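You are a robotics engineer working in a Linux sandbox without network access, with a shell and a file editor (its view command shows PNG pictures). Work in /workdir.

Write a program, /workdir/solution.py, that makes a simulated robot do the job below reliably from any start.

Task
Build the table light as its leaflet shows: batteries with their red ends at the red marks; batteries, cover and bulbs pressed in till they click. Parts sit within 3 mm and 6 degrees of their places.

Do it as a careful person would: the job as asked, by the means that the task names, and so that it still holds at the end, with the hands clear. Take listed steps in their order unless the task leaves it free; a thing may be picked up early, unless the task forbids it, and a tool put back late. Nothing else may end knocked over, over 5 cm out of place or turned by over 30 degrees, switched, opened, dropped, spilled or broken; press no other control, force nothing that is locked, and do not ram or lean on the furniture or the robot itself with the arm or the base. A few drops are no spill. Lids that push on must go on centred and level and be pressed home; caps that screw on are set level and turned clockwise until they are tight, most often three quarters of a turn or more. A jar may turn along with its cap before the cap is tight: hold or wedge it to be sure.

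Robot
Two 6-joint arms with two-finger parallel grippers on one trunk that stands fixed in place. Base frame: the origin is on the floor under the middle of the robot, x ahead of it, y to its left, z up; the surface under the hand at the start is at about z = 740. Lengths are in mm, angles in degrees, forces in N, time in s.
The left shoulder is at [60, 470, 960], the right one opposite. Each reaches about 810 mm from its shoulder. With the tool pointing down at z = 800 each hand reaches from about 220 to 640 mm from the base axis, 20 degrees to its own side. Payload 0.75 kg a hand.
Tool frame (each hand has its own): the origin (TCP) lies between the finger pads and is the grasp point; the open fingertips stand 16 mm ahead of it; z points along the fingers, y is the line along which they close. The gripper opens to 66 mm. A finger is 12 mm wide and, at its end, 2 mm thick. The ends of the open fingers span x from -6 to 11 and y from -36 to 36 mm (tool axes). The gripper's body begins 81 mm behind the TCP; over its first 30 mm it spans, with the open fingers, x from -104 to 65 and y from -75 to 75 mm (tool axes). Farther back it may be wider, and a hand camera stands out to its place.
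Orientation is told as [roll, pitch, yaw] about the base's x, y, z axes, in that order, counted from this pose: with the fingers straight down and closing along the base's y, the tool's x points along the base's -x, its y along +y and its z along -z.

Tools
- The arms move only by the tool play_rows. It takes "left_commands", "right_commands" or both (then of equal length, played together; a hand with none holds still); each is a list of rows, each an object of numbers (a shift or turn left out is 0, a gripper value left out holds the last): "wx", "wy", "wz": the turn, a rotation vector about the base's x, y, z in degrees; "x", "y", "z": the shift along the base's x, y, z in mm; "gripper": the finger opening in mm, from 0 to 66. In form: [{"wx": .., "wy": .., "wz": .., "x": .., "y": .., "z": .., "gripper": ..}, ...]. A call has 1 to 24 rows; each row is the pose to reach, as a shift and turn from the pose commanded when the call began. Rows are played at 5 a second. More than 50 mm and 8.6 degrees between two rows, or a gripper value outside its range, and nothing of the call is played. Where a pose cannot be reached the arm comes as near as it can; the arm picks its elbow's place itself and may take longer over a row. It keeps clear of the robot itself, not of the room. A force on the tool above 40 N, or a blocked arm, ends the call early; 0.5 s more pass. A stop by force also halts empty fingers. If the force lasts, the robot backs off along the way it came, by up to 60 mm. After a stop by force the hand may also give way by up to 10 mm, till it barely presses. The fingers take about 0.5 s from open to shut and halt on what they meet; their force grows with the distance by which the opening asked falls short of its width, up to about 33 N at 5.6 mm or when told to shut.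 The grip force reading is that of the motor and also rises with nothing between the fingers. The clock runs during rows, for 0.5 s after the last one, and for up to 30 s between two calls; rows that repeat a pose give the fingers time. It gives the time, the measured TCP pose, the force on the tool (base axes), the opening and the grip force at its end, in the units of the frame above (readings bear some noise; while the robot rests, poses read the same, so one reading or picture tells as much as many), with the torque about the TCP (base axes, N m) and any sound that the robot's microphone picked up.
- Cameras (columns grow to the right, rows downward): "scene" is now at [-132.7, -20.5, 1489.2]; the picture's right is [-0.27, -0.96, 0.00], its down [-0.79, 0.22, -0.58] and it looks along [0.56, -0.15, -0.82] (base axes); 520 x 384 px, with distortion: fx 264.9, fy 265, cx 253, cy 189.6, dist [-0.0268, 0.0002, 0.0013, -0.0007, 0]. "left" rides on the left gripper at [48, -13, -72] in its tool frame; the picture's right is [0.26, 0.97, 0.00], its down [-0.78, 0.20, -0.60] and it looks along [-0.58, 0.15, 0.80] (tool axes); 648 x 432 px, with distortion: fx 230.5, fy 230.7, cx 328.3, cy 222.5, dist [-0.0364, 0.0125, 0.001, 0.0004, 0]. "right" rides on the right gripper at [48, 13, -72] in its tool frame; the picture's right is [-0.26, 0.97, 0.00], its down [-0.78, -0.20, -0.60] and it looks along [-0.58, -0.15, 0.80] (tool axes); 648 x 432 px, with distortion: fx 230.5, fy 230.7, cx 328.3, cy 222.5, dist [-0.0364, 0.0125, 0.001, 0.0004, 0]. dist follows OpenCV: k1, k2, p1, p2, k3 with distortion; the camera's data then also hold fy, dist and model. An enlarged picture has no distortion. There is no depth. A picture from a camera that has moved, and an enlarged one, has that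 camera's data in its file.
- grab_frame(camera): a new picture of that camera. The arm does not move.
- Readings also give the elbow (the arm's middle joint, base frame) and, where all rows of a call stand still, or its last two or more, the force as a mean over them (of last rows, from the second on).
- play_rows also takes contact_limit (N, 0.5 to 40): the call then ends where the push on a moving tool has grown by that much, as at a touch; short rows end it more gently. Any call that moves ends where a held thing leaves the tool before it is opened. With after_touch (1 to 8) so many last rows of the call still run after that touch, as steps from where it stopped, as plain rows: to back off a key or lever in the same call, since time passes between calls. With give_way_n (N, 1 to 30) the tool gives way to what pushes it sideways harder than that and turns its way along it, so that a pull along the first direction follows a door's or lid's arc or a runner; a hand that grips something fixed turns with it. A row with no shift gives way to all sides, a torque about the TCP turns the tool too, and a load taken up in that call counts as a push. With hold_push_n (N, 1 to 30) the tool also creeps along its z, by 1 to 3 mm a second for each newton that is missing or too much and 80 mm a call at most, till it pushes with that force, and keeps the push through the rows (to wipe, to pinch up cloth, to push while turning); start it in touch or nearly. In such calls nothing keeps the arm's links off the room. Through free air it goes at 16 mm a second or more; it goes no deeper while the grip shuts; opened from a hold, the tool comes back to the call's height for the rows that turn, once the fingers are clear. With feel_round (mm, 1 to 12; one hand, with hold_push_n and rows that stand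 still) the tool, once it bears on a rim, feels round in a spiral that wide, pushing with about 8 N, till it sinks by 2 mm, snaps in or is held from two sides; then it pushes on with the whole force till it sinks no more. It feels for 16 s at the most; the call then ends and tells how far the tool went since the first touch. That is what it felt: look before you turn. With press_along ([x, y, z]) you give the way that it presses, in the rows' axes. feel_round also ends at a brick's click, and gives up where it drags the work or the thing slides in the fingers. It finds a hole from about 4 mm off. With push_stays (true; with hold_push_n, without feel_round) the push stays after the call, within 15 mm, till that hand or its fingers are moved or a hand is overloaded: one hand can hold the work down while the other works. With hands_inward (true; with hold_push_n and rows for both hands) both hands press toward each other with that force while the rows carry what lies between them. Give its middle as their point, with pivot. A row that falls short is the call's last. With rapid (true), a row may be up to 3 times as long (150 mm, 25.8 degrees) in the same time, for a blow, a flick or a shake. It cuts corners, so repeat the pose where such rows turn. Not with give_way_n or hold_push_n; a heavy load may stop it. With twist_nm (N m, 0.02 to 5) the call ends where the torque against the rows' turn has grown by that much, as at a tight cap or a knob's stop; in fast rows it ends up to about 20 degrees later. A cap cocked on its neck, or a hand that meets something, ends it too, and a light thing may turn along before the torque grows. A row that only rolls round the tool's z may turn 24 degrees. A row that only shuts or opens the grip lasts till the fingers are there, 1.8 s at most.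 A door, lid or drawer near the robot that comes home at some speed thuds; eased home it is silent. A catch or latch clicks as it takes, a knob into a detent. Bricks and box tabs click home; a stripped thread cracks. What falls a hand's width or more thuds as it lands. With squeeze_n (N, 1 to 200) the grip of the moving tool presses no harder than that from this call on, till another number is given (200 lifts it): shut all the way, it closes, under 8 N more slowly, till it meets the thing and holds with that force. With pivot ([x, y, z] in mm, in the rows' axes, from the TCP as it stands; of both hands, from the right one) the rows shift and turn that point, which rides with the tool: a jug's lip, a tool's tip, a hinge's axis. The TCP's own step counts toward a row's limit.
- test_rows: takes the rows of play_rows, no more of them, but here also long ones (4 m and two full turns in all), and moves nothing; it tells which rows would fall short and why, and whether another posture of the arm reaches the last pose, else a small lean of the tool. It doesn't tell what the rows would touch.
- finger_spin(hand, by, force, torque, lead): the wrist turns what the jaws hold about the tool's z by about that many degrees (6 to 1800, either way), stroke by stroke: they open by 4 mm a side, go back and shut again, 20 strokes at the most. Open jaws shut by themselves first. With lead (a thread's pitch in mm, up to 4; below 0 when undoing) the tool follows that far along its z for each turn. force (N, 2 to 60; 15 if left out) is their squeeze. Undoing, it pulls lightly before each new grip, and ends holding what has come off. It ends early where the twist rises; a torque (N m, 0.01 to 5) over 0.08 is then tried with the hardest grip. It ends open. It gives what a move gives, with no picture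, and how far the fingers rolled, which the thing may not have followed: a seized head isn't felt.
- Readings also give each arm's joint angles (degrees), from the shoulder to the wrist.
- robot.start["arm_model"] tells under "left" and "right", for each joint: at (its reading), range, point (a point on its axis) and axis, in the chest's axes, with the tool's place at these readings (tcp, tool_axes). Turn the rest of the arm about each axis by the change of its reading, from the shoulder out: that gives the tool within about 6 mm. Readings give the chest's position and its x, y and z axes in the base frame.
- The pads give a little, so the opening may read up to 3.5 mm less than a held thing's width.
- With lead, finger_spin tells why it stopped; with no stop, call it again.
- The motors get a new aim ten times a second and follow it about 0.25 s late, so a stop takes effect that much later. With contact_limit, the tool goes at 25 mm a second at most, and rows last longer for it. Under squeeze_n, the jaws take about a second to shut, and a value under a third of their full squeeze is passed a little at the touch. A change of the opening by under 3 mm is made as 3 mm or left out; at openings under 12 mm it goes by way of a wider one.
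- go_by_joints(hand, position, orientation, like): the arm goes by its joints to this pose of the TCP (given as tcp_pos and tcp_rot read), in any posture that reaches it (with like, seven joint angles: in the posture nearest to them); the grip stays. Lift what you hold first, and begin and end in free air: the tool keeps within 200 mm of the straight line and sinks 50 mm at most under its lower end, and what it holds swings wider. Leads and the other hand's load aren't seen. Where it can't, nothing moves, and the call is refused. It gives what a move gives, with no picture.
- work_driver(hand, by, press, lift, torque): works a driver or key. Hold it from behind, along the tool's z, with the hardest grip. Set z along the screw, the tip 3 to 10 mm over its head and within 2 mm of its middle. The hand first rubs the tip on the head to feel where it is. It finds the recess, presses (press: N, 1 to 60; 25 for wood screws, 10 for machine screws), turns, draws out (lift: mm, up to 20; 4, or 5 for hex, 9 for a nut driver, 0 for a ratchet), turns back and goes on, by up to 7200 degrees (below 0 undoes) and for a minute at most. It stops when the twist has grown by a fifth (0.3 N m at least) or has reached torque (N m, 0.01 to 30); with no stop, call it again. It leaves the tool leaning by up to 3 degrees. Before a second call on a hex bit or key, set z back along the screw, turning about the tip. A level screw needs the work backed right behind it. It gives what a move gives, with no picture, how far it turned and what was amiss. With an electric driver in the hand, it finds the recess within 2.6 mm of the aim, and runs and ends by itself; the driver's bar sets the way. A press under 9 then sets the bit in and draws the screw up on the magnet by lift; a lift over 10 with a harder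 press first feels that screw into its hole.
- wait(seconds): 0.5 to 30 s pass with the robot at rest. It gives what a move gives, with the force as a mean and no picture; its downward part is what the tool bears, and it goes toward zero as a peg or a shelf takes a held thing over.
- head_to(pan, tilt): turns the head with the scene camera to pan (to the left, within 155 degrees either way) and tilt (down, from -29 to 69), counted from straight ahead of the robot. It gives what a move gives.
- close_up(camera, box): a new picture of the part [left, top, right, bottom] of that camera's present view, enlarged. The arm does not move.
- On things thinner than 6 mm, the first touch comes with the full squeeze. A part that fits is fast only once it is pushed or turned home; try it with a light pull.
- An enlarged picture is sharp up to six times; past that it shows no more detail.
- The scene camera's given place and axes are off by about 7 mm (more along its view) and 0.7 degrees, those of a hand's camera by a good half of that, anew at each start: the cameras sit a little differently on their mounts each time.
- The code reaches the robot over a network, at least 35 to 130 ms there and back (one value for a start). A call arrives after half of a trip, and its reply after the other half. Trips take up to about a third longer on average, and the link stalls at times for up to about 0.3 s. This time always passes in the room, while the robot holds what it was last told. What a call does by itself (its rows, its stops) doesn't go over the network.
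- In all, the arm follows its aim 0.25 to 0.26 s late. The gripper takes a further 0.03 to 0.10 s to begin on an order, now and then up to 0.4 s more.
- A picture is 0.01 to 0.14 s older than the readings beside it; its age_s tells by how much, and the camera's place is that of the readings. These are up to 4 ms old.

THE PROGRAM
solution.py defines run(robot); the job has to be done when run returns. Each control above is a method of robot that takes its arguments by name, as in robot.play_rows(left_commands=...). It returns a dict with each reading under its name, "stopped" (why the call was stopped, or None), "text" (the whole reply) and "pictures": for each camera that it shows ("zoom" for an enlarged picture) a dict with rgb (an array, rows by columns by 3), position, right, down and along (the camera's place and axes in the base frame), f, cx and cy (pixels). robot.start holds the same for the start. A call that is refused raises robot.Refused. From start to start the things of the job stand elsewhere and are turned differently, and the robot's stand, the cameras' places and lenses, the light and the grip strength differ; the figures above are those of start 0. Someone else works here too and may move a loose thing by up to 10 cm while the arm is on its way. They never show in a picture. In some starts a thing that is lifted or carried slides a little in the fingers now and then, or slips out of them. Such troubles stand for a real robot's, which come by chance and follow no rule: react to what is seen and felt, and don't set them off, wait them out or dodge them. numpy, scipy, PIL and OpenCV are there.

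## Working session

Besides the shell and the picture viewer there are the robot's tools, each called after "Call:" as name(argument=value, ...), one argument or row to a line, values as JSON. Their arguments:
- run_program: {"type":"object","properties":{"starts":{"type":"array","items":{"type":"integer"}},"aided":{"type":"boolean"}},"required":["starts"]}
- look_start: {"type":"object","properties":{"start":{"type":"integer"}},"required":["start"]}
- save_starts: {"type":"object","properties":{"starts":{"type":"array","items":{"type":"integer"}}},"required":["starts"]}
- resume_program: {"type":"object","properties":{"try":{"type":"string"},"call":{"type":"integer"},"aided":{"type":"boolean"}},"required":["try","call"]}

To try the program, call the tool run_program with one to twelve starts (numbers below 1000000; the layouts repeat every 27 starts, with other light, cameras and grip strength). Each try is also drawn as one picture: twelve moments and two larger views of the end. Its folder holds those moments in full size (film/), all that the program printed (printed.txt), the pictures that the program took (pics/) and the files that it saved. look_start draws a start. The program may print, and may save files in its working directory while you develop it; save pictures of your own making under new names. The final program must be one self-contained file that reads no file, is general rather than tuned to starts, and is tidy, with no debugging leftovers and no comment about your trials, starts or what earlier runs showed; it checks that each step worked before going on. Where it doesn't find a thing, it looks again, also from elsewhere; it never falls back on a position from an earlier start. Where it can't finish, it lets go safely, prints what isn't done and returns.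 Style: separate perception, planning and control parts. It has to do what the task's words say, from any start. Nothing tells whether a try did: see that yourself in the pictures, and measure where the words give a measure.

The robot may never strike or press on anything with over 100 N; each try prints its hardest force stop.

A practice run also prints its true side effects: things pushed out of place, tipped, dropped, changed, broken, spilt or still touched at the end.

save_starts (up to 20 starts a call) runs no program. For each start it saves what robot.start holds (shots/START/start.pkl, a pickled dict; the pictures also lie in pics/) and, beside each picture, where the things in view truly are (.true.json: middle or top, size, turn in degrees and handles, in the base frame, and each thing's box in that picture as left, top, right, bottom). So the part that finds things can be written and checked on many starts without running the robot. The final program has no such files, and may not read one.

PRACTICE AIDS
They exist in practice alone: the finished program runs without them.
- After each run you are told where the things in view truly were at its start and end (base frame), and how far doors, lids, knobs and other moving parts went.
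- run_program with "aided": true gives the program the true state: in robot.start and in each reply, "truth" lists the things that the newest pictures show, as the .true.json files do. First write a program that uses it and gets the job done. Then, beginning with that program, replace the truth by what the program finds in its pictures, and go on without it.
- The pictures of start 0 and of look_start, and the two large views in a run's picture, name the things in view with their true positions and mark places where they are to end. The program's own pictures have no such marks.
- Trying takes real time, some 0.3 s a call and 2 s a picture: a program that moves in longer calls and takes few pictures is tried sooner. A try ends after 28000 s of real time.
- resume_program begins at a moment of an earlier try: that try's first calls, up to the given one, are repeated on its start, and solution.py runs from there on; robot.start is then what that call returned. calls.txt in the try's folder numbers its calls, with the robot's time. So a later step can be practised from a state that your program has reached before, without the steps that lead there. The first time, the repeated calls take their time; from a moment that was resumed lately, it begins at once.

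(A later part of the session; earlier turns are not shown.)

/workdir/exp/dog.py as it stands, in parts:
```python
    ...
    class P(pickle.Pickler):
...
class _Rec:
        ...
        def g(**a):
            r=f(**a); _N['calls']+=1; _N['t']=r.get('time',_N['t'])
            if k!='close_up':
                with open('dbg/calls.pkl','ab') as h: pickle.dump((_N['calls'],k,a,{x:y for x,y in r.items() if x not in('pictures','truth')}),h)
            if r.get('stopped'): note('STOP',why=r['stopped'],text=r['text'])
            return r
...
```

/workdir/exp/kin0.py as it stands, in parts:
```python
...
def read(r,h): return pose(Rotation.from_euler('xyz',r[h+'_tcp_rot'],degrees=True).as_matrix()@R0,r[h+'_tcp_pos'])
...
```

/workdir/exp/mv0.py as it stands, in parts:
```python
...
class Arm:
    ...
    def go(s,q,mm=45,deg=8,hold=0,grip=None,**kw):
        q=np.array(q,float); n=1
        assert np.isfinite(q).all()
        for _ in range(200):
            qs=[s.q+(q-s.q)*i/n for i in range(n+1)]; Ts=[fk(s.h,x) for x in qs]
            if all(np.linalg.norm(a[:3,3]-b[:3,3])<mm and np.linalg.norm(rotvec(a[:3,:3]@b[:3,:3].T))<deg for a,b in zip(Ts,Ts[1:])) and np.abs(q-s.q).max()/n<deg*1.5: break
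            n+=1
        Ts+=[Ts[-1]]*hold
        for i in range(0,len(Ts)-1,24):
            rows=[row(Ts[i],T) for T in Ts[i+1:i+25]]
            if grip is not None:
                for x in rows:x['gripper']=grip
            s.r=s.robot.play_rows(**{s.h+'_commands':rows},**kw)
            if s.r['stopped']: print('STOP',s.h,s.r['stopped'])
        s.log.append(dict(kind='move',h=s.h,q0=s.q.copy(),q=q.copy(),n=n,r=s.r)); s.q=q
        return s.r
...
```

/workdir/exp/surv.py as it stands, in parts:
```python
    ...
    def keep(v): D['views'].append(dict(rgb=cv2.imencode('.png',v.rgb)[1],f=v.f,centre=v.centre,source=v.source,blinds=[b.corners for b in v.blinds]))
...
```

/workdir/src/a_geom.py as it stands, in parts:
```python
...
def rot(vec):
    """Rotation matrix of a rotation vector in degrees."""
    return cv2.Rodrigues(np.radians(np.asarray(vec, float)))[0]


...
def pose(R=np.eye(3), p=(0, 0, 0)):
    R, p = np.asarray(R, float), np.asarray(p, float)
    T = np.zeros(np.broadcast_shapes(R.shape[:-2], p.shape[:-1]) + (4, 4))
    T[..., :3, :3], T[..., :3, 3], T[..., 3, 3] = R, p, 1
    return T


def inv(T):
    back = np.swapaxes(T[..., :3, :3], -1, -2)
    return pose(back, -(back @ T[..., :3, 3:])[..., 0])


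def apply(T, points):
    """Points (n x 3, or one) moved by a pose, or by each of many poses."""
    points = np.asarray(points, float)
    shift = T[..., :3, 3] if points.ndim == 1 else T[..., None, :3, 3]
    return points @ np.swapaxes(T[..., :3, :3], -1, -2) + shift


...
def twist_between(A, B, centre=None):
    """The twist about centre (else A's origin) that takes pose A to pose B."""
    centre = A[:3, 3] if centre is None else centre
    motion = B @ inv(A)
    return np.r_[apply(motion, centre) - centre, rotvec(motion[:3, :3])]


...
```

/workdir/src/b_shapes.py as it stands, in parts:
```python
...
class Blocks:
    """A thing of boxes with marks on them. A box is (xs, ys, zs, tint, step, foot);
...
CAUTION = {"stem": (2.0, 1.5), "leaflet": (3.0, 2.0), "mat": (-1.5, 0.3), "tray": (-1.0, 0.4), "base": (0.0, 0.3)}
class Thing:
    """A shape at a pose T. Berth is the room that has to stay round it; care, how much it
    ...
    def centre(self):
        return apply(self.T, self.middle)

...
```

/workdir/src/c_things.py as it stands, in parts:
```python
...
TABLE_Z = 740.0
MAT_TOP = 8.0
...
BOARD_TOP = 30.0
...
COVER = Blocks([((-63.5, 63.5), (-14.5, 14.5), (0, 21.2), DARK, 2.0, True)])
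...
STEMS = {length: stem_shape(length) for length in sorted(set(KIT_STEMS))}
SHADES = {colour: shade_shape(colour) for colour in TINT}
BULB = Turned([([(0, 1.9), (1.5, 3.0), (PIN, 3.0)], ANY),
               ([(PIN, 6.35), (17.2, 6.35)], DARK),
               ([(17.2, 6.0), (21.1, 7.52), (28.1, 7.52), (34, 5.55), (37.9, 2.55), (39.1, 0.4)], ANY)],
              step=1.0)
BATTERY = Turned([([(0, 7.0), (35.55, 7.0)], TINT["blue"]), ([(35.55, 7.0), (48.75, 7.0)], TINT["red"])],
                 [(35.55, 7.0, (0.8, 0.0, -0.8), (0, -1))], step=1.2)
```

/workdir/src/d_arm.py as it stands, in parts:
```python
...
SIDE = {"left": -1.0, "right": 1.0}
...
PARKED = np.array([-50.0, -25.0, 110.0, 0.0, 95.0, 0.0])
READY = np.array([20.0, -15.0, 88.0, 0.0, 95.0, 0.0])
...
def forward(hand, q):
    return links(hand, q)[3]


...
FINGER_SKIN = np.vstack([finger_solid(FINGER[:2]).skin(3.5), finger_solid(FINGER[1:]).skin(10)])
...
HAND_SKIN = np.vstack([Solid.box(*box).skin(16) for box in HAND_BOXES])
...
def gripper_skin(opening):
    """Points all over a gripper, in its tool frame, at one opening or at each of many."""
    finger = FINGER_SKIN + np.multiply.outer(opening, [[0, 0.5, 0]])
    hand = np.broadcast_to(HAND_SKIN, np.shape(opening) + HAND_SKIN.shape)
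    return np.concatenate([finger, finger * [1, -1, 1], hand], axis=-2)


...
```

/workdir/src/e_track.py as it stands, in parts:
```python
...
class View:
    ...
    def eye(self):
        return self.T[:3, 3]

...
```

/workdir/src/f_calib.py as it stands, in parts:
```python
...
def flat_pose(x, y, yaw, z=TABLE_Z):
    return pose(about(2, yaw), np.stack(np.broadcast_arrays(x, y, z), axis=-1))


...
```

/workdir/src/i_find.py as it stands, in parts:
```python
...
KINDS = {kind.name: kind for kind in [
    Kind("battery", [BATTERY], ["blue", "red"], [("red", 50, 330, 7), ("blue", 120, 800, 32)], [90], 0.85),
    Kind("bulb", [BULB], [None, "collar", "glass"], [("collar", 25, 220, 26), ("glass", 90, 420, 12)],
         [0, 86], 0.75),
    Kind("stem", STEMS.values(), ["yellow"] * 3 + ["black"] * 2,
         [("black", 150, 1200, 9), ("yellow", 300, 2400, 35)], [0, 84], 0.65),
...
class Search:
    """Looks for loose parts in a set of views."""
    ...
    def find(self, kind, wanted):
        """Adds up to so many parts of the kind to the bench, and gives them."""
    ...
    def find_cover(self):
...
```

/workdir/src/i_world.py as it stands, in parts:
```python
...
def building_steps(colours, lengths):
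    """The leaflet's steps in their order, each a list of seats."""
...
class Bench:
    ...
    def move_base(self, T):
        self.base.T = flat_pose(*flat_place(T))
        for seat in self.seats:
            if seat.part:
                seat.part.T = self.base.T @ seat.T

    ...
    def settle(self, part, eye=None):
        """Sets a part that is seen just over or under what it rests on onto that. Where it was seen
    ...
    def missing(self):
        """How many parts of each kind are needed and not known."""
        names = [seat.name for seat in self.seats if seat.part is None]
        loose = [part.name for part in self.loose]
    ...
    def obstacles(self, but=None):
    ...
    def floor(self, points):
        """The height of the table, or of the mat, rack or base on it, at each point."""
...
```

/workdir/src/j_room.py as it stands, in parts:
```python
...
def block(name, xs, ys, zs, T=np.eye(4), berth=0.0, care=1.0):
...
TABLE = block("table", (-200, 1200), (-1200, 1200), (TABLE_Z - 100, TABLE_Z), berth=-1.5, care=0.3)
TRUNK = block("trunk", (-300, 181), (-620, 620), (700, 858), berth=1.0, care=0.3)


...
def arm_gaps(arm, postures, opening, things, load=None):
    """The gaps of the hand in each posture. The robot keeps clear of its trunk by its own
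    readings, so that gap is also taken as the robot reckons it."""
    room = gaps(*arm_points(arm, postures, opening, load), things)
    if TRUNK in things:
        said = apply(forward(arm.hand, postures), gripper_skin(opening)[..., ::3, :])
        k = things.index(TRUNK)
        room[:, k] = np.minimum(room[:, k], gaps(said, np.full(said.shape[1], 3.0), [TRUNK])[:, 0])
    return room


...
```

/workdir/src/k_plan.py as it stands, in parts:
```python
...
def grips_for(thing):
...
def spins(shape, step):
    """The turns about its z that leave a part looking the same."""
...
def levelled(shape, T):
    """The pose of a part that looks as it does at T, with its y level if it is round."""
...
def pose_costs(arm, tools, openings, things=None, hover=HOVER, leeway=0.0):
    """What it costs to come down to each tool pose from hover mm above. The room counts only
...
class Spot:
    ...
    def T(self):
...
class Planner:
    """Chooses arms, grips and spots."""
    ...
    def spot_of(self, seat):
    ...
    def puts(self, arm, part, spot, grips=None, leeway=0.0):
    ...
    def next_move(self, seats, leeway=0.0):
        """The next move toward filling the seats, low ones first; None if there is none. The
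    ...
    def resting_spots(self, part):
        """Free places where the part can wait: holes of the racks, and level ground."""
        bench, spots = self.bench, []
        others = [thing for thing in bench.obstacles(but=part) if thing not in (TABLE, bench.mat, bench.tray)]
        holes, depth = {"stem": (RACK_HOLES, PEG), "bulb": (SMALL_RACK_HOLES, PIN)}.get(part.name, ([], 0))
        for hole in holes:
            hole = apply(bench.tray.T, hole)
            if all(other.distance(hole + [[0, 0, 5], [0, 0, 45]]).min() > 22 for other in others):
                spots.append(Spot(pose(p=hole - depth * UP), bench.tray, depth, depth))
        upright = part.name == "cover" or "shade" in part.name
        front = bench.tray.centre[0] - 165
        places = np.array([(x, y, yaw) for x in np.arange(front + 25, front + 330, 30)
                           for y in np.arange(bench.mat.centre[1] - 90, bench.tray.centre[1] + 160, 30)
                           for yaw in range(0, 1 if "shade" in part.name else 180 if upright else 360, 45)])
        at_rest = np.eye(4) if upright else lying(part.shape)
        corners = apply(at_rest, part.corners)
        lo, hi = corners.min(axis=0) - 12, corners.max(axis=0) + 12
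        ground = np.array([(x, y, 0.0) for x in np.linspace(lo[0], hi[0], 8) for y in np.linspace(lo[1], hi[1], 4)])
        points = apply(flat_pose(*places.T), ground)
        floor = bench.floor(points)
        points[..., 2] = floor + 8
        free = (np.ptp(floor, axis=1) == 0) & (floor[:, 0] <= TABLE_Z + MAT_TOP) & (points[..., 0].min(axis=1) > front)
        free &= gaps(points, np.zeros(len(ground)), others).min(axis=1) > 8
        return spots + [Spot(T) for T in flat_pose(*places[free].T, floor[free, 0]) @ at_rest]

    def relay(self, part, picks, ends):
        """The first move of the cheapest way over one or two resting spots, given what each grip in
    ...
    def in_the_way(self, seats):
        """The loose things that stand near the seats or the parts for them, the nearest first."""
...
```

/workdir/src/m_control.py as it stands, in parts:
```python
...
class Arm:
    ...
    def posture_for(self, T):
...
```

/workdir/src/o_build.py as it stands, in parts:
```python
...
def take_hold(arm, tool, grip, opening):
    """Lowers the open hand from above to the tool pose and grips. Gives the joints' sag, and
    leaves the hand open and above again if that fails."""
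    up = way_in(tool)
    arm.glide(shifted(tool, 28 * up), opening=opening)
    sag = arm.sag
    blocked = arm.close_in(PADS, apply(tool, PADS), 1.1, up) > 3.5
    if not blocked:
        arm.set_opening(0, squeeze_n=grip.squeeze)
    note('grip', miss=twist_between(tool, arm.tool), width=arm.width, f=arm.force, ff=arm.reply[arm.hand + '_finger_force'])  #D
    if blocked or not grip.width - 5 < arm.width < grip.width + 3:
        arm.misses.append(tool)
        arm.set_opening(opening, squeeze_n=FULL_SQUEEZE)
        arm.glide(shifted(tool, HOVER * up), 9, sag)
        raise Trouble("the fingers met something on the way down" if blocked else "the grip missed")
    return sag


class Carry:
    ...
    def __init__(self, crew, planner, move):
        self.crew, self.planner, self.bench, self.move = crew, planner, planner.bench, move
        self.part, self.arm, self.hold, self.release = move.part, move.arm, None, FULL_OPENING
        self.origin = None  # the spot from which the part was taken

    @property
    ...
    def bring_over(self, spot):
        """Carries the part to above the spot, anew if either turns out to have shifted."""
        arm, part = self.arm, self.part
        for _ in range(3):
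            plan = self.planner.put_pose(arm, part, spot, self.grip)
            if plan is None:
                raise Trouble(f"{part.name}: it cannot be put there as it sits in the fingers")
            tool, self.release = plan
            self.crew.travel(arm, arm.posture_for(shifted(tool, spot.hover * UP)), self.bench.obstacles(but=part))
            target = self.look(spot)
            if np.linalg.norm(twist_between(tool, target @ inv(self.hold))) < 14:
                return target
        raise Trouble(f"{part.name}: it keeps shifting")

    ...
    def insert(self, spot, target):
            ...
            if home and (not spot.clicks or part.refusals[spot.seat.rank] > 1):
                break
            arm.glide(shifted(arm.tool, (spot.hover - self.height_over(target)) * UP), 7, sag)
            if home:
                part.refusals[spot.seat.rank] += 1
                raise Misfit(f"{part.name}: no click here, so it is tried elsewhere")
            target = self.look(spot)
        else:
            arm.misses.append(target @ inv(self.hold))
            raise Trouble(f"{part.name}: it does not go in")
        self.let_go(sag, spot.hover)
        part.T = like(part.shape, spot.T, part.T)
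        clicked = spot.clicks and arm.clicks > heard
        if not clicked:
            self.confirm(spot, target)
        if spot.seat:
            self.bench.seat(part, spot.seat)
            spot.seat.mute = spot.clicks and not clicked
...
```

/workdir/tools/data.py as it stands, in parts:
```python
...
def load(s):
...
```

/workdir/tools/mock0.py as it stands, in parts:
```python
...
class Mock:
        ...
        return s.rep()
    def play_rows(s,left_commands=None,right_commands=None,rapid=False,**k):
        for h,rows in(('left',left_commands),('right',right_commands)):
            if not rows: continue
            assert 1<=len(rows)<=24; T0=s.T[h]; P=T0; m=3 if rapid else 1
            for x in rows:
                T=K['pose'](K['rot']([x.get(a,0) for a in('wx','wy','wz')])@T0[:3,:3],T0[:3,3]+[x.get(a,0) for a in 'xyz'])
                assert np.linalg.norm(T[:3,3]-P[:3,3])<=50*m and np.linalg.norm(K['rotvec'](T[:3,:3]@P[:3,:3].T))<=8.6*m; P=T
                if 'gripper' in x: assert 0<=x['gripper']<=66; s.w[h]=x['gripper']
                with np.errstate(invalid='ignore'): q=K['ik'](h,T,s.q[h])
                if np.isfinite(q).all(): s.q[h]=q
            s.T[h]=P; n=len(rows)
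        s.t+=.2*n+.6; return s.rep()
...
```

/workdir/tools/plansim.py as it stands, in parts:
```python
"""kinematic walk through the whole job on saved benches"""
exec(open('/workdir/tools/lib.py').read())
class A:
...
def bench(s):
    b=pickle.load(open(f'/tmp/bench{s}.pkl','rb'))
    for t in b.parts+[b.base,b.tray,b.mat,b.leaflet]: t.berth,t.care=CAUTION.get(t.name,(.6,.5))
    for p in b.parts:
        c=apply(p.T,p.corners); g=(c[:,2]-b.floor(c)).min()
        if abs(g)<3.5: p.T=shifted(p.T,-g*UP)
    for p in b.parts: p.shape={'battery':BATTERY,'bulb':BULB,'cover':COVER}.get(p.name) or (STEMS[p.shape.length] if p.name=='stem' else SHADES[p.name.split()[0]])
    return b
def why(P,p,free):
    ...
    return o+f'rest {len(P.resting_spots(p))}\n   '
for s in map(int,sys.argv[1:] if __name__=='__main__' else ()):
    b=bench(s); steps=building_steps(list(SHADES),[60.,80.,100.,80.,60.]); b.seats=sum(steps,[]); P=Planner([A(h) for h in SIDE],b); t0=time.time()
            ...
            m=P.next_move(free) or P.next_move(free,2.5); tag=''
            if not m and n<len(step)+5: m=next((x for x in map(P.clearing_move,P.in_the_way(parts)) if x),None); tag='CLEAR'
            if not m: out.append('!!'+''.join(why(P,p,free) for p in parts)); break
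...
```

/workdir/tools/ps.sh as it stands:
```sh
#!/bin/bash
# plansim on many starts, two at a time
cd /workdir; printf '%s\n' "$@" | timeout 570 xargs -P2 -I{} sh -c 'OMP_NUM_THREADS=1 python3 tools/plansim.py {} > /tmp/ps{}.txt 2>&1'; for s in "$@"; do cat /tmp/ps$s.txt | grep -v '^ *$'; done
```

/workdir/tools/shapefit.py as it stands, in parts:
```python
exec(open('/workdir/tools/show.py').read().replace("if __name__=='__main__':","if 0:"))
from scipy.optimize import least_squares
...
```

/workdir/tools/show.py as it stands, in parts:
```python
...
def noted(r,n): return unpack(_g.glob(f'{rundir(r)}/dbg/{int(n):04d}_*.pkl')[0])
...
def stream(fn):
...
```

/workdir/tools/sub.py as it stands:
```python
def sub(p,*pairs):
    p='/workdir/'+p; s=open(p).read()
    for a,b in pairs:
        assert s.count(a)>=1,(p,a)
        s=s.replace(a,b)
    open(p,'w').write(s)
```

View /workdir/v/a.png

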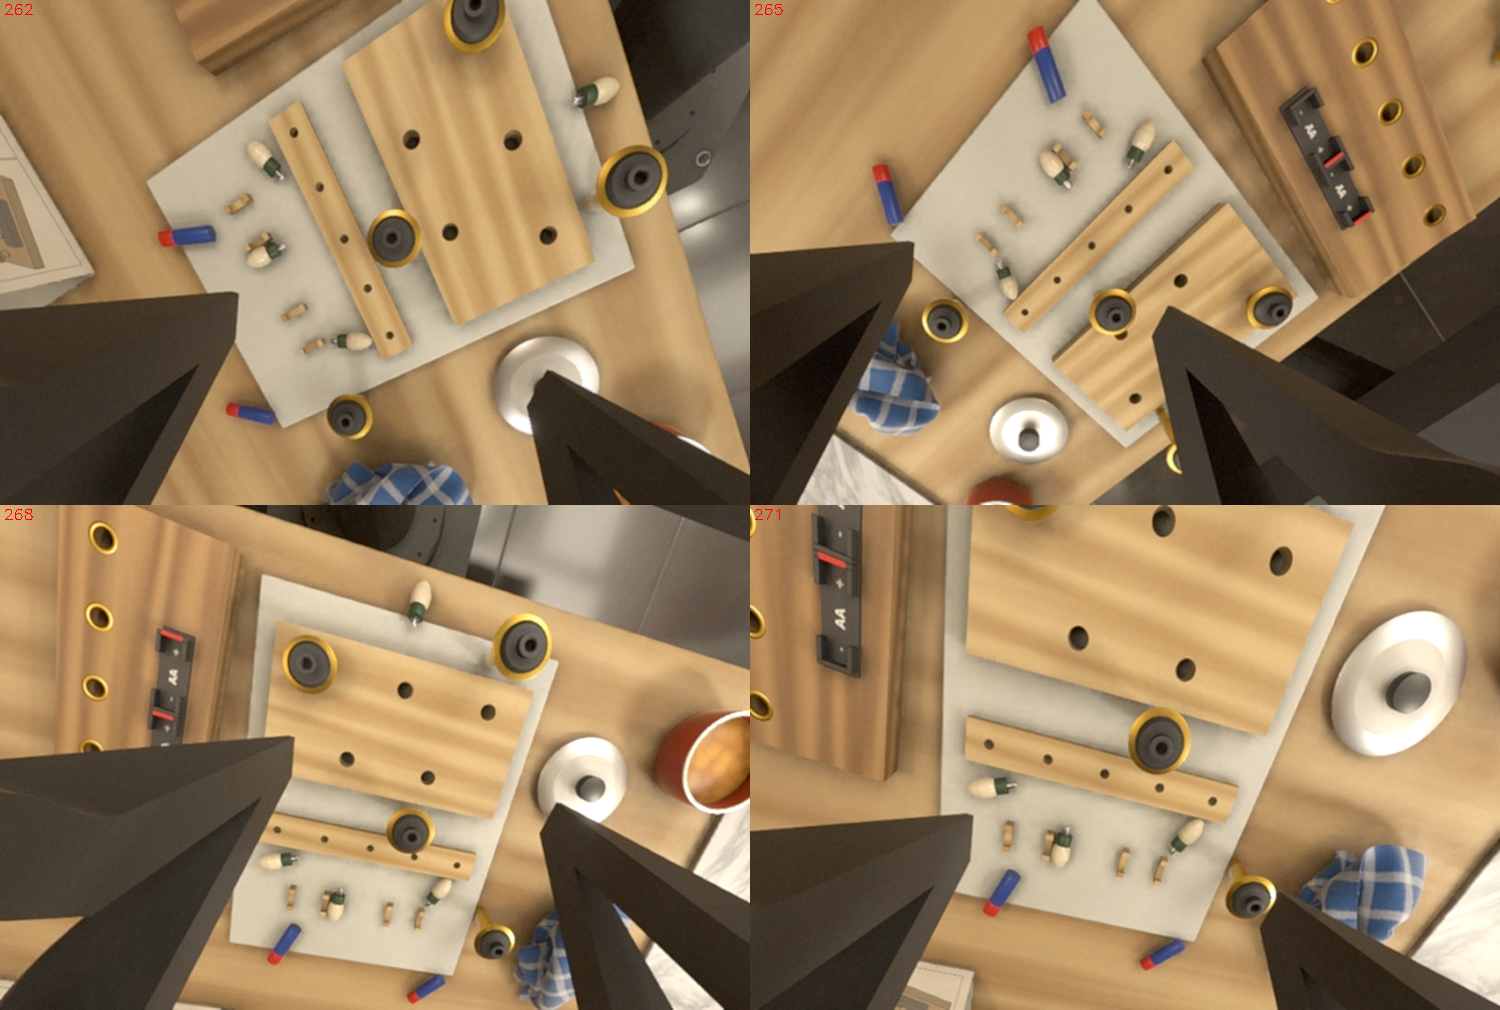

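View /workdir/start0/pics/000_scene.png

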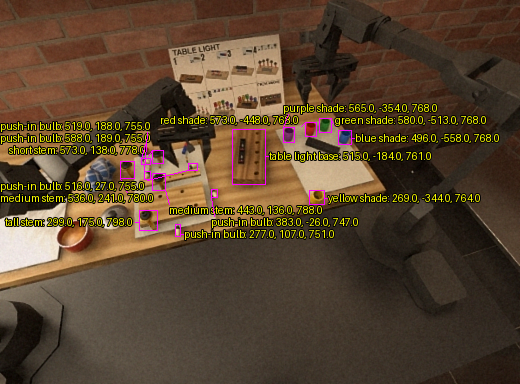

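```bash
cd /workdir; cat > /tmp/z.py <<'E'
exec(open('/workdir/tools/plansim.py').read().replace("__name__=='__main__'","False"))
exec(open('/workdir/tools/show.py').read().replace("__name__=='__main__'","False").replace("exec(open('/workdir/tools/lib.py').read())",""))
b=bench(0); steps=building_steps(list(SHADES),[60.,80.,100.,80.,60.]); b.seats=sum(steps,[]); P=Planner([A(h) for h in SIDE],b)
for p in b.parts: print(p.name,p.centre.round(),p.T[:3,2].round(2))
print('leaflet',b.leaflet.T[:3,3], [ (c.name,c.centre.round()) for c in b.clutter])
b.move_base(flat_pose(395,-91,175.2))
for p in b.parts:
    if p.name=='battery': print(why(P,p,steps[0]))
D=noted('028_0',262); v=D['view']; print(v.source[0], twist_between(v.source[2],v.T))
for n in (51,61): 
    D=noted('028_0',n); v=D['view']; print(v.source[0], v.source[1], twist_between(v.source[2],v.T))
E
python3 /tmp/z.py; tools/ps.sh 0; cat src/f_calib.py | head -70
```

```text
cover [ 478. -460.  760.] [0.   0.01 1.  ]
red shade [ 573. -447.  768.] [-0.    0.01  1.  ]
yellow shade [ 268. -345.  764.] [-0.26  0.    0.97]
green shade [ 581. -512.  768.] [-0.03  0.01  1.  ]
purple shade [ 564. -353.  768.] [-0.    0.01  1.  ]
blue shade [ 496. -558.  768.] [-0.    0.01  1.  ]
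stem [298. 176. 798.] [-0. -0.  1.]
stem [440. 137. 788.] [-0.01 -0.    1.  ]
stem [532. 243. 780.] [-0.    0.01  1.  ]
stem [571. 139. 778.] [-0.01 -0.02  1.  ]
stem [636. -14. 770.] [-0.01 -0.02  1.  ]
battery [609.  44. 755.] [ 0.93 -0.38 -0.02]
battery [636. 199. 753.] [ 0.85 -0.47 -0.25]
bulb [274. 107. 751.] [-0.97  0.07 -0.23]
bulb [382. -26. 747.] [-0.98 -0.17  0.1 ]
bulb [514.  28. 755.] [ 0.3  -0.95  0.1 ]
bulb [516. 189. 755.] [-0.91  0.42  0.07]
bulb [585. 191. 755.] [-0.69 -0.72  0.09]
leaflet [ 713.07 -185.7   740.  ] [('clutter', array([370., 300., 759.])), ('clutter', array([464., 455., 765.])), ('clutter', array([567., 350., 764.]))]

      battery [609.  44. 755.] axis [ 0.93 -0.38 -0.02] left: ik19 tray 0.7 pick [16 18] lput 11;  rput 19; rest 518
   

      battery [636. 199. 753.] axis [ 0.85 -0.47 -0.25] left: ik28 tray 6.7 pick [16] lput 11;  rput 19; rest 512
   
left [-1.    8.95  4.17 -1.28  1.07 -3.82]
right [  38.52   44.3    65.89  -11.72   64.27 -118.99] [ 0.78 -0.41 -1.04  1.18  1.66  1.55]
left [ 72.03  62.04  37.19 -31.61  68.88  78.68] [ 9.78 10.05  1.91  3.06  2.52 -1.18]
Traceback (most recent call last):
  File "/workdir/tools/plansim.py", line 37, in <module>
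    m=P.next_move(free) or P.next_move(free,2.5); tag=''
      ~~~~~~~~~~~^^^^^^
  File "/workdir/src/k_plan.py", line 242, in next_move
    wanted = [seat.rank for part in self.bench.loose for seat in self.bench.seats_for(part) if seat in seats]
                                                                 ~~~~~~~~~~~~~~~~~~~~^^^^^^
  File "/workdir/src/i_world.py", line 53, in seats_for
    turns = {seat: (part.refusals[seat.rank], -seat.rank) for seat in self.free_seats(part)}
                    ^^^^^^^^^^^^^
AttributeError: 'Thing' object has no attribute 'refusals'


# ======================================================================================
# Perception, part 2: where the arms and cameras truly are
# ======================================================================================

CAMERA_NOISE = {"scene": spread(0.3, 0.3, 0.3, 0.02, 0.02, 0.02),
                "left": spread(0.7, 0.7, 0.7, 0.2, 0.2, 0.2),
                "right": spread(0.7, 0.7, 0.7, 0.2, 0.2, 0.2)}
SHAPE_NOISE = spread(0.2, 0.2, 0.3, 0.1, 0.1, 0.1)


def lever(frm, to):
    """Turns a twist about one point into the same twist about another."""
    M = np.eye(6)
    M[:3, 3:] = np.radians(np.cross(np.eye(3), to - frm)).T
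    return M


def flat_pose(x, y, yaw, z=TABLE_Z):
    return pose(about(2, yaw), np.stack(np.broadcast_arrays(x, y, z), axis=-1))


def flat_place(T):
    return np.array([T[0, 3], T[1, 3], np.degrees(np.arctan2(T[1, 0], T[0, 0]))])


class Calibration:
    """Least squares over sightings of the big flat things. The unknowns are each arm's joint
    offsets and camera mount, the scene camera's pose, and x, y and yaw of each of those things."""

    def __init__(self):
        self.slot, self.value, self.prior, self.sizes = {}, np.zeros(0), np.zeros(0), np.zeros(0)
        self.cov, self.sightings, self.mounts = np.zeros((0, 0)), [], {}
        for hand in SIDE:
            self._add(hand, np.zeros(12), [2.2] * 6 + [2.5, 2.5, 5.5] + [0.3] * 3)
        self._add("scene", np.zeros(6), [6, 6, 12, 0.7, 0.7, 0.7])

    def _add(self, name, value, sizes):
        self.slot[name] = slice(len(self.value), len(self.value) + len(value))
        self.value, self.prior = np.r_[self.value, value], np.r_[self.prior, value]
        self.sizes = np.r_[self.sizes, sizes]
        self.cov = block_diag(self.cov, spread(*sizes))

    def add_landmark(self, name, T):
        self._add(name, flat_place(T), [20, 20, 4])

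    def landmark(self, name):
        return flat_pose(*self.value[self.slot[name]])

    def offsets(self, hand):
        return self.value[self.slot[hand]][:6]

    def mount_error(self, hand):
        error = self.value[self.slot[hand]][6:]
        return pose(rot(error[3:]), error[:3])

    def camera(self, source):
        """The true pose of the camera that took a picture."""
        name, q, said = source
        if name == "scene":
            return twist_pose(self.value[self.slot[name]], said[:3, 3]) @ said
        return (forward(name, q + self.offsets(name)) @ inv(forward(name, q)) @ said
                @ self.mount_error(name))

    def _slope(self, source, centre, landmark=None):
        """How the unknowns move a thing as that camera would place it, less its own motion;
        and the covariance of what they leave unexplained."""
        name, q, _ = source
        T, J = self.camera(source), np.zeros((6, len(self.value)))
```

```bash
cd /workdir; python3 - <<'E'
exec(open('tools/sub.py').read())
sub('tools/plansim.py',("t.berth,t.care=CAUTION.get(t.name,(.6,.5))","t.berth,t.care=CAUTION.get(t.name,(.6,.5)); t.refusals=Counter()"),("P.in_the_way(parts)","P.in_the_way(free)"))
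E
cat > /tmp/z.py <<'E'
exec(open('/workdir/tools/plansim.py').read().replace("__name__=='__main__'","False"))
exec(open('/workdir/tools/show.py').read().replace("__name__=='__main__'","False").replace("exec(open('/workdir/tools/lib.py').read())",""))
from scipy.optimize import least_squares
b=bench(0); steps=building_steps(list(SHADES),[60.,80.,100.,80.,60.]); b.seats=sum(steps,[]); P=Planner([A(h) for h in SIDE],b)
Ds=[noted('028_0',n) for n in (262,265,268,271,274,277,280,283,61)]
V=[D['view'] for D in Ds]
for a in P.arms:
    vs=[v for v in V if v.source[0]==a.hand]
    def res(x): return np.concatenate([twist_between(forward(a.hand,v.source[1]+x[:6])@inv(forward(a.hand,v.source[1]))@v.source[2]@pose(rot(x[9:]),x[6:9]),v.T) for v in vs]+[x*.01])
    a.offsets=least_squares(res,np.zeros(12)).x[:6]; print(a.hand,a.offsets)
b.tray.T,b.mat.T=[t.T for t in Ds[-2]['things']][:2]; print([t.name for t in Ds[-2]['things']])
b.move_base(flat_pose(395,-91,175.2)); b.parts=[]
S=Search(b,V[:-1]); S.find_cover()
for name in sorted(set(b.missing()) & set(KINDS), key=lambda name: -KINDS[name].stencils[0].shape.radius): S.find(KINDS[name],b.missing()[name])
for p in b.loose: b.settle(p); print(p.name,p.centre.round(),p.T[:3,2].round(2),round(p.credit,2))
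for p in b.parts:
    if p.name=='battery': print(why(P,p,steps[0]))
pickle.dump(([(p.name,p.shape.length if p.name=='stem' else 0,p.T) for p in b.parts],[a.offsets for a in P.arms],b.tray.T,b.mat.T),open('/tmp/s0.pkl','wb'))
print(P.next_move(steps[0]))
E
python3 /tmp/z.py
```

```text
left [-1.54 -0.38  0.17  2.72  1.73 -2.39]
right [-0.76 -0.11 -0.16  2.4   0.17 -1.88]
['tray', 'mat']
cover [ 480. -459.  760.] [0.02 0.02 1.  ] 1.0
stem [533. 244. 780.] [0.01 0.02 1.  ] 0.66
stem [440. 138. 788.] [-0.01  0.    1.  ] 0.66
stem [338.  38. 779.] [-0.03 -0.02  1.  ] 0.95
stem [294. 175. 798.] [0. 0. 1.] 0.64
stem [ 269. -339.  768.] [-0.63 -0.05 -0.78] 0.46
blue shade [ 496. -557.  768.] [-0.01  0.02  1.  ] 0.87
green shade [ 581. -512.  769.] [-0.02  0.04  1.  ] 0.8
purple shade [ 566. -351.  769.] [-0.01 -0.03  1.  ] 0.82
red shade [ 574. -446.  769.] [-0.04 -0.01  1.  ] 0.57
bulb [516. 190. 756.] [-0.9   0.41  0.11] 0.86
bulb [551.  91. 755.] [ 1.   -0.    0.09] 0.8
bulb [514.  29. 755.] [ 0.29 -0.95  0.06] 0.78
bulb [273. 107. 751.] [-0.91  0.1  -0.4 ] 0.86
bulb [ 462. -268.  748.] [-0.01 -0.98  0.18] 0.8
battery [642. 212. 751.] [ 0.84 -0.52 -0.15] 0.9
battery [609.  46. 755.] [ 0.93 -0.37 -0.04] 0.9

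      battery [642. 212. 751.] axis [ 0.84 -0.52 -0.15] left: ik31 table 9.2 pick [16 17] lput 8;  rput 17; rest 476
   

      battery [609.  46. 755.] axis [ 0.93 -0.37 -0.04] left: ik17 tray 2.4 pick [16] lput 8;  rput 17; rest 478
   
None
```

```bash
cd /workdir; cat > /tmp/z2.py <<'E'
exec(open('/workdir/tools/plansim.py').read().replace("__name__=='__main__'","False"))
b=bench(0); steps=building_steps(list(SHADES),[60.,80.,100.,80.,60.]); b.seats=sum(steps,[]); P=Planner([A(h) for h in SIDE],b)
parts,offs,b.tray.T,b.mat.T=pickle.load(open('/tmp/s0.pkl','rb'))
for a,o in zip(P.arms,offs): a.offsets=o
b.move_base(flat_pose(395,-91,175.2))
b.parts=[Thing(n,{'battery':BATTERY,'bulb':BULB,'cover':COVER}.get(n) or (STEMS[L] if n=='stem' else SHADES[n.split()[0]]),T) for n,L,T in parts]
for p in b.parts:
    if p.name=='battery':
        picks=[P.picks(a,p) for a in P.arms]; print('pick',picks[0].costs.round(1))
        for seat in steps[0]:
            ends=np.array([P.puts(a,p,P.spot_of(seat)).costs for a in P.arms]); print(ends.round(1))
            t0=time.time(); m=P.relay(p,picks,ends); print(m.cost,m.spot and m.spot.T[:3,3],time.time()-t0)
        rests=P.resting_spots(p); g=grips_for(p)
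        ok=[(r.T[:3,3].round(),r.T[:3,2].round(1),P.puts(P.arms[0],p,r,[g[16]]).costs[0].round(1)) for r in rests]
        ok=[o for o in ok if np.isfinite(o[2])]; print(len(rests),len(ok)); [print(o) for o in ok[:12]]
print([(i,round(x.cost,2)) for i,x in enumerate(g)])
E
python3 /tmp/z2.py
```

```text
pick [inf inf inf inf inf inf inf inf inf inf inf inf inf inf inf inf 1.  0.9 inf inf inf inf inf inf]
[[inf inf inf inf inf inf inf inf inf inf 0.9 0.9 inf inf inf inf inf inf inf inf inf inf 0.5 0.9]
 [inf inf inf inf 0.5 0.5 0.3 0.3 0.2 0.2 0.2 0.2 0.3 0.3 0.4 0.4 0.8 0.7 1.7 inf inf inf inf inf]]
inf [ 312.25 -561.5   755.  ] 0.7194690704345703
[[inf inf inf inf inf inf inf inf inf inf 0.4 0.5 0.6 0.7 1.1 1.1 inf inf inf inf inf inf inf inf]
 [inf inf inf inf inf 0.5 0.3 0.3 0.2 0.2 0.2 0.2 0.2 0.2 0.2 0.2 0.4 0.4 0.6 0.6 1.2 inf inf inf]]
inf [ 312.25 -561.5   755.  ] 0.6003227233886719
476 0
pick [inf inf inf inf inf inf inf inf inf inf inf inf inf inf inf inf 1.5 inf inf inf inf inf inf inf]
[[inf inf inf inf inf inf inf inf inf inf 0.9 0.9 inf inf inf inf inf inf inf inf inf inf 0.5 0.9]
 [inf inf inf inf 0.5 0.5 0.3 0.3 0.2 0.2 0.2 0.2 0.3 0.3 0.4 0.4 0.8 0.7 1.7 inf inf inf inf inf]]
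inf [ 312.25 -561.5   755.  ] 0.526402473449707
[[inf inf inf inf inf inf inf inf inf inf 0.4 0.5 0.6 0.7 1.1 1.1 inf inf inf inf inf inf inf inf]
 [inf inf inf inf inf 0.5 0.3 0.3 0.2 0.2 0.2 0.2 0.2 0.2 0.2 0.2 0.4 0.4 0.6 0.6 1.2 inf inf inf]]
inf [ 312.25 -561.5   755.  ] 0.46941566467285156
478 0
[(0, 1.23), (1, 1.23), (2, 0.79), (3, 0.79), (4, 0.44), (5, 0.44), (6, 0.2), (7, 0.2), (8, 0.05), (9, 0.05), (10, 0.0), (11, 0.0), (12, 0.05), (13, 0.05), (14, 0.2), (15, 0.2), (16, 0.44), (17, 0.44), (18, 0.79), (19, 0.79), (20, 1.23), (21, 1.23), (22, 0.5), (23, 0.5)]
```

```bash
cd /workdir; sed -i '/^for p in b.parts:/,$d' /tmp/z2.py; cat >> /tmp/z2.py <<'E'
p=[p for p in b.parts if p.name=='battery'][0]; g=grips_for(p); a=P.arms[0]
rests=P.resting_spots(p); r=min(rests,key=lambda r:np.linalg.norm(r.T[:2,3]-(500,100))); print(r.T)
th=b.obstacles(but=p)
for gi in (10,12,14,16,18,20):
    tools=levelled(p.shape,r.T)@spins(p.shape,10)@g[gi].T
    k=np.isfinite(pose_costs(a,tools,0.)); 
    if k.any():
        room=arm_gaps(a,a.posture_for(tools[k]),20.,th); i=room.min(axis=1).argmax(); print(gi,k.sum(),th[room[i].argmin()].name,room[i].min(), apply(tools[k][i],gripper_skin(20.))[:,2].min())
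    else: print(gi,'noik')
print([sum(np.isfinite(P.puts(a,p,r,[g[gi]]).costs[0]) for r in rests[::8]) for gi in range(0,24,2)])
import collections; print(collections.Counter(tuple(r.T[:2,3].round(-2)) for r in rests))
E
python3 /tmp/z2.py
```

```text
[[  0.     0.71   0.71 565.01]
 [  0.     0.71  -0.71 170.11]
 [ -1.     0.     0.   755.  ]
 [  0.     0.     0.     1.  ]]
10 noik
12 5 tray 4.822487451946472 749.4830814814876
14 7 tray -2.8556752475501526 743.7261753636334
16 7 stem -8.323193880748931 743.6478529975905
18 4 stem -9.251268698008705 745.3272477951718
20 4 stem -10.265763888647244 742.2730836083679
[np.int64(0), np.int64(0), np.int64(0), np.int64(0), np.int64(1), np.int64(1), np.int64(0), np.int64(0), np.int64(0), np.int64(0), np.int64(0), np.int64(0)]
Counter({(np.float64(400.0), np.float64(-400.0)): 69, (np.float64(600.0), np.float64(-200.0)): 68, (np.float64(600.0), np.float64(-100.0)): 58, (np.float64(400.0), np.float64(-200.0)): 51, (np.float64(500.0), np.float64(-200.0)): 36, (np.float64(400.0), np.float64(-500.0)): 32, (np.float64(600.0), np.float64(-300.0)): 26, (np.float64(300.0), np.float64(-500.0)): 23, (np.float64(300.0), np.float64(-400.0)): 23, (np.float64(400.0), np.float64(-300.0)): 23, (np.float64(300.0), np.float64(-200.0)): 18, (np.float64(500.0), np.float64(-300.0)): 15, (np.float64(300.0), np.float64(-300.0)): 10, (np.float64(500.0), np.float64(-400.0)): 10, (np.float64(600.0), np.float64(-0.0)): 7, (np.float64(600.0), np.float64(200.0)): 3, (np.float64(300.0), np.float64(-600.0)): 2, (np.float64(400.0), np.float64(-600.0)): 1, (np.float64(600.0), np.float64(100.0)): 1})
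```

```bash
cd /workdir; python3 - <<'E'
exec(open('tools/sub.py').read())
sub('src/j_room.py',
('''TRUNK = block("trunk", (-300, 181), (-620, 620), (700, 858), berth=1.0, care=0.3)
''','''ARM_MOUNTS = [((0, front), (y - half, y + half), (858, top))
              for y in (-470, 470) for front, half, top in ((142, 72, 925), (110, 55, 990))]
TRUNK = Thing("trunk", Blocks([], plain=[((-300, 181), (-620, 620), (700, 858)), *ARM_MOUNTS]), np.eye(4), 1.0, 0.3)
'''),
("gripper_skin(opening)[..., ::3, :])","gripper_skin(opening)[..., 2 * len(FINGER_SKIN) - 40:, :])"))
sub('src/k_plan.py',("(floor[:, 0] <= TABLE_Z + MAT_TOP)","(floor[:, 0] < TABLE_Z + BOARD_TOP)"),("bench.tray.centre[1] + 160, 30)","bench.tray.centre[1] + 215, 30)"))
E
cat > /tmp/k.py <<'E'
exec(open('/workdir/tools/plansim.py').read().replace("__name__=='__main__'","False"))
print(len(FINGER_SKIN),len(HAND_SKIN))
out=pickle.load(open('/workdir/runs/029_start14/keep.pkl','rb'))
hit=[];ok=[]
for h,w,t in out:
    g=arm_gaps(A(h),np.array(w),66.,[TRUNK]).min()
    if 'body' in t: hit.append(round(g,1))
    elif 'every row' in t: ok.append(g)
print(sorted(hit)); ok=np.array(ok); print(len(ok),(ok<0).sum(),(ok<-8).sum())
for h in SIDE: print(arm_gaps(A(h),np.array([PARKED,READY]),66.,[TRUNK]).ravel())
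for s in (14,16,17):
    print(open(f'/workdir/runs/028_start{s}/printed.txt').read()[:400])
E
python3 /tmp/k.py; python3 - <<'E'
import pickle,re,collections
out=pickle.load(open('/workdir/runs/029_start14/keep.pkl','rb'))
import numpy as np
for h,w,t in out:
    m=re.search(r'row (\d+): joint (\d+) at its end',t)
    if m: print(h,m.group(2),np.round(w[int(m.group(1))-1]),end=' | ') if np.random.rand()<.15 else None
E
```

```text
168 414
[np.float64(-36.1), np.float64(-30.9), np.float64(-20.4), np.float64(-17.0), np.float64(-11.4), np.float64(-10.9), np.float64(-10.6), np.float64(10.0)]
758 62 6
[40. 40.]
[40. 40.]
the fingers met something on the way down
the right arm stopped: right hand out of reach, approached as far as the arm can
the right arm stopped: right hand out of reach, approached as far as the arm can
the right arm stopped: right hand out of reach, approached as far as the arm can
the right arm stopped: right hand out of reach, approached as far as the arm can
the right arm stopped: right hand 
cover: not found where it was
bulb: no click here, so it is tried elsewhere
the right arm stopped: right hand out of reach, approached as far as the arm can
the right arm stopped: right hand out of reach, approached as far as the arm can
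the right arm stopped: right hand out of reach, approached as far as the arm can
the right arm stopped: right hand out of reach, approached as far as the arm can

bulb: no click here, so it is tried elsewhere
bulb: not found where it was
bulb: no click here, so it is tried elsewhere
the right arm stopped: right hand out of reach, approached as far as the arm can
the right arm stopped: right hand out of reach, approached as far as the arm can
the right arm stopped: right hand out of reach, approached as far as the arm can
the right arm stopped: right hand ou
right 6 [  34.    6.  138.   -6.   50. -152.] | right 6 [-34.  11. 148.  58.  42. 108.] | right 6 [  48.   30.  106.   -6.   43. -143.] | right 6 [  69.    1.  118.  -34.   83. -104.] | right 6 [  42.   30.   99.    9.   75. -160.] | right 6 [ 79.  21. 102. -47.  71. -80.] | right 4 [ 30.  -5. 144. 104.  28. 129.] | right 6 [ 90.  23. 101. -43.  79. -87.] | right 4 [ 25.  17. 141. 110.  51. 115.] | right 6 [  63.   28.  103.  -13.   54. -112.] | right 6 [ 48.  -4. 135. -67.  30. -96.] | right 6 [  58.   39.   88.   23.   76. -139.] | left 6 [  51.   -7.  130.  -14.   67. -132.] | left 6 [  52.   -3.  139.  -39.   72. -118.] | left 6 [  7.  10. 145.  72.  29. 124.] | left 6 [  10.    8.  136.  -23.   80. -163.] | left 6 [-37.  27. 128.  41.  70. 125.] | 
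```

```bash
cd /workdir; grep -l refused runs/02[5-8]*/printed.txt; cat >> /tmp/k.py <<'E'
for h,w,t in out:
    g=arm_gaps(A(h),np.array(w),66.,[TRUNK]).min()
    if 'body' in t and g>0: print(h,t,w.round(),forward(h,w[-1]).round(2))
E
python3 /tmp/k.py | tail -14; python3 - <<'E'
import re
exec(open('/workdir/tools/show.py').read().replace("__name__=='__main__'","False"))
import glob
big=0
for f in glob.glob('/workdir/runs/027_start*/dbg/calls.pkl'):
    for n,k,a,r in stream(f):
        if k=='play_rows':
            rows=a.get('left_commands') or a.get('right_commands'); w=np.array([[x['wx'],x['wy'],x['wz']] for x in rows])
            if len(w)>1 and np.linalg.norm(np.diff(w,axis=0),axis=1).max()>100: big+=1; print(n,r['stopped'],[k for k in r if 'reach' in k],end=';') if big<6 else None
print(big)
E
```

```text
the right arm stopped: right hand ou
right right hand would fall short: row 10 (row 10: the arm would meet the robot's body; short by 7.0 mm and 73.0 degrees; another posture of the arm reaches the last pose) [[   6.   10.  112.   -0.   58.  -13.]
 [  12.   10.  114.   -0.   55.  -26.]
 [  17.   10.  116.   -0.   53.  -39.]
 [  23.   10.  118.   -0.   50.  -51.]
 [  29.   10.  120.   -0.   48.  -64.]
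 [  35.   10.  123.   -0.   46.  -77.]
 [  41.   10.  125.   -0.   43.  -90.]
 [  46.   10.  127.   -0.   41. -103.]
 [  52.   10.  129.   -0.   38. -116.]
 [  58.   10.  131.   -1.   36. -128.]] [[   0.99    0.12    0.03  225.35]
 [   0.12   -0.99    0.04 -208.48]
 [   0.03   -0.03   -1.    810.61]
 [   0.      0.      0.      1.  ]]
15 None [];18 None [];60 None [];71 None [];228 None [];87
```

```bash
cd /workdir; python3 - <<'E'
exec(open('tools/sub.py').read())
sub('src/o_build.py',
("        arm.misses.append(tool)\n",""),
("            arm.misses.append(target @ inv(self.hold))\n",""),
("        self.origin = None  # the spot from which the part was taken\n","        self.origin, self.aimed = None, move.tool  # the spot from which the part was taken; the tool's last goal\n"),
("            tool, self.release = plan\n","            tool, self.release = self.aimed, _ = plan\n"),
)
E
for s in 2 13 18; do grep -nE "guide .* n=([0-9]|1[0-9]) " runs/028_start$s/log.txt | head -4 | cut -c1-120; done; ls runs/028_start{2,13,18}/dbg | grep -c held
```

```text
404:811 c698 947s guide share=0.00 n=0 d=[-0.0 -0.0 0.0 0.0 0.0 0.0]
408:817 c712 965s guide share=0.00 n=0 d=[0.0 -0.0 0.0 0.0 0.0 0.0]
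412:823 c727 984s guide share=0.00 n=0 d=[0.0 -0.0 0.0 0.0 0.0 0.0]
423:854 c759 1042s guide share=0.00 n=0 d=[0.0 -0.0 0.0 0.0 0.0 0.0]
387:794 c686 929s guide share=0.00 n=0 d=[-0.0 -0.0 0.0 0.0 0.0 0.0]
392:801 c701 947s guide share=0.00 n=0 d=[-0.0 -0.0 0.0 0.0 0.0 0.0]
396:807 c716 964s guide share=0.00 n=0 d=[0.0 0.0 0.0 0.0 0.0 0.0]
457:953 c863 1171s guide share=0.00 n=0 d=[-0.0 0.0 0.0 0.0 0.0 0.0]
463:961 c876 1182s guide share=0.00 n=0 d=[0.0 -0.0 0.0 0.0 0.0 0.0]
468:968 c889 1194s guide share=0.00 n=0 d=[0.0 -0.0 0.0 0.0 0.0 0.0]
487:1025 c946 1279s guide share=0.00 n=0 d=[0.0 -0.0 0.0 0.0 0.0 0.0]
156
```

```bash
cd /workdir; W=480 python3 tools/show.py 028_2 810 853 028_13 793 028_18 952 1024 028_21 $(grep -E " held " runs/028_start21/log.txt | tail -2 | head -1 | cut -d' ' -f1)
```

```text
(no output)
```

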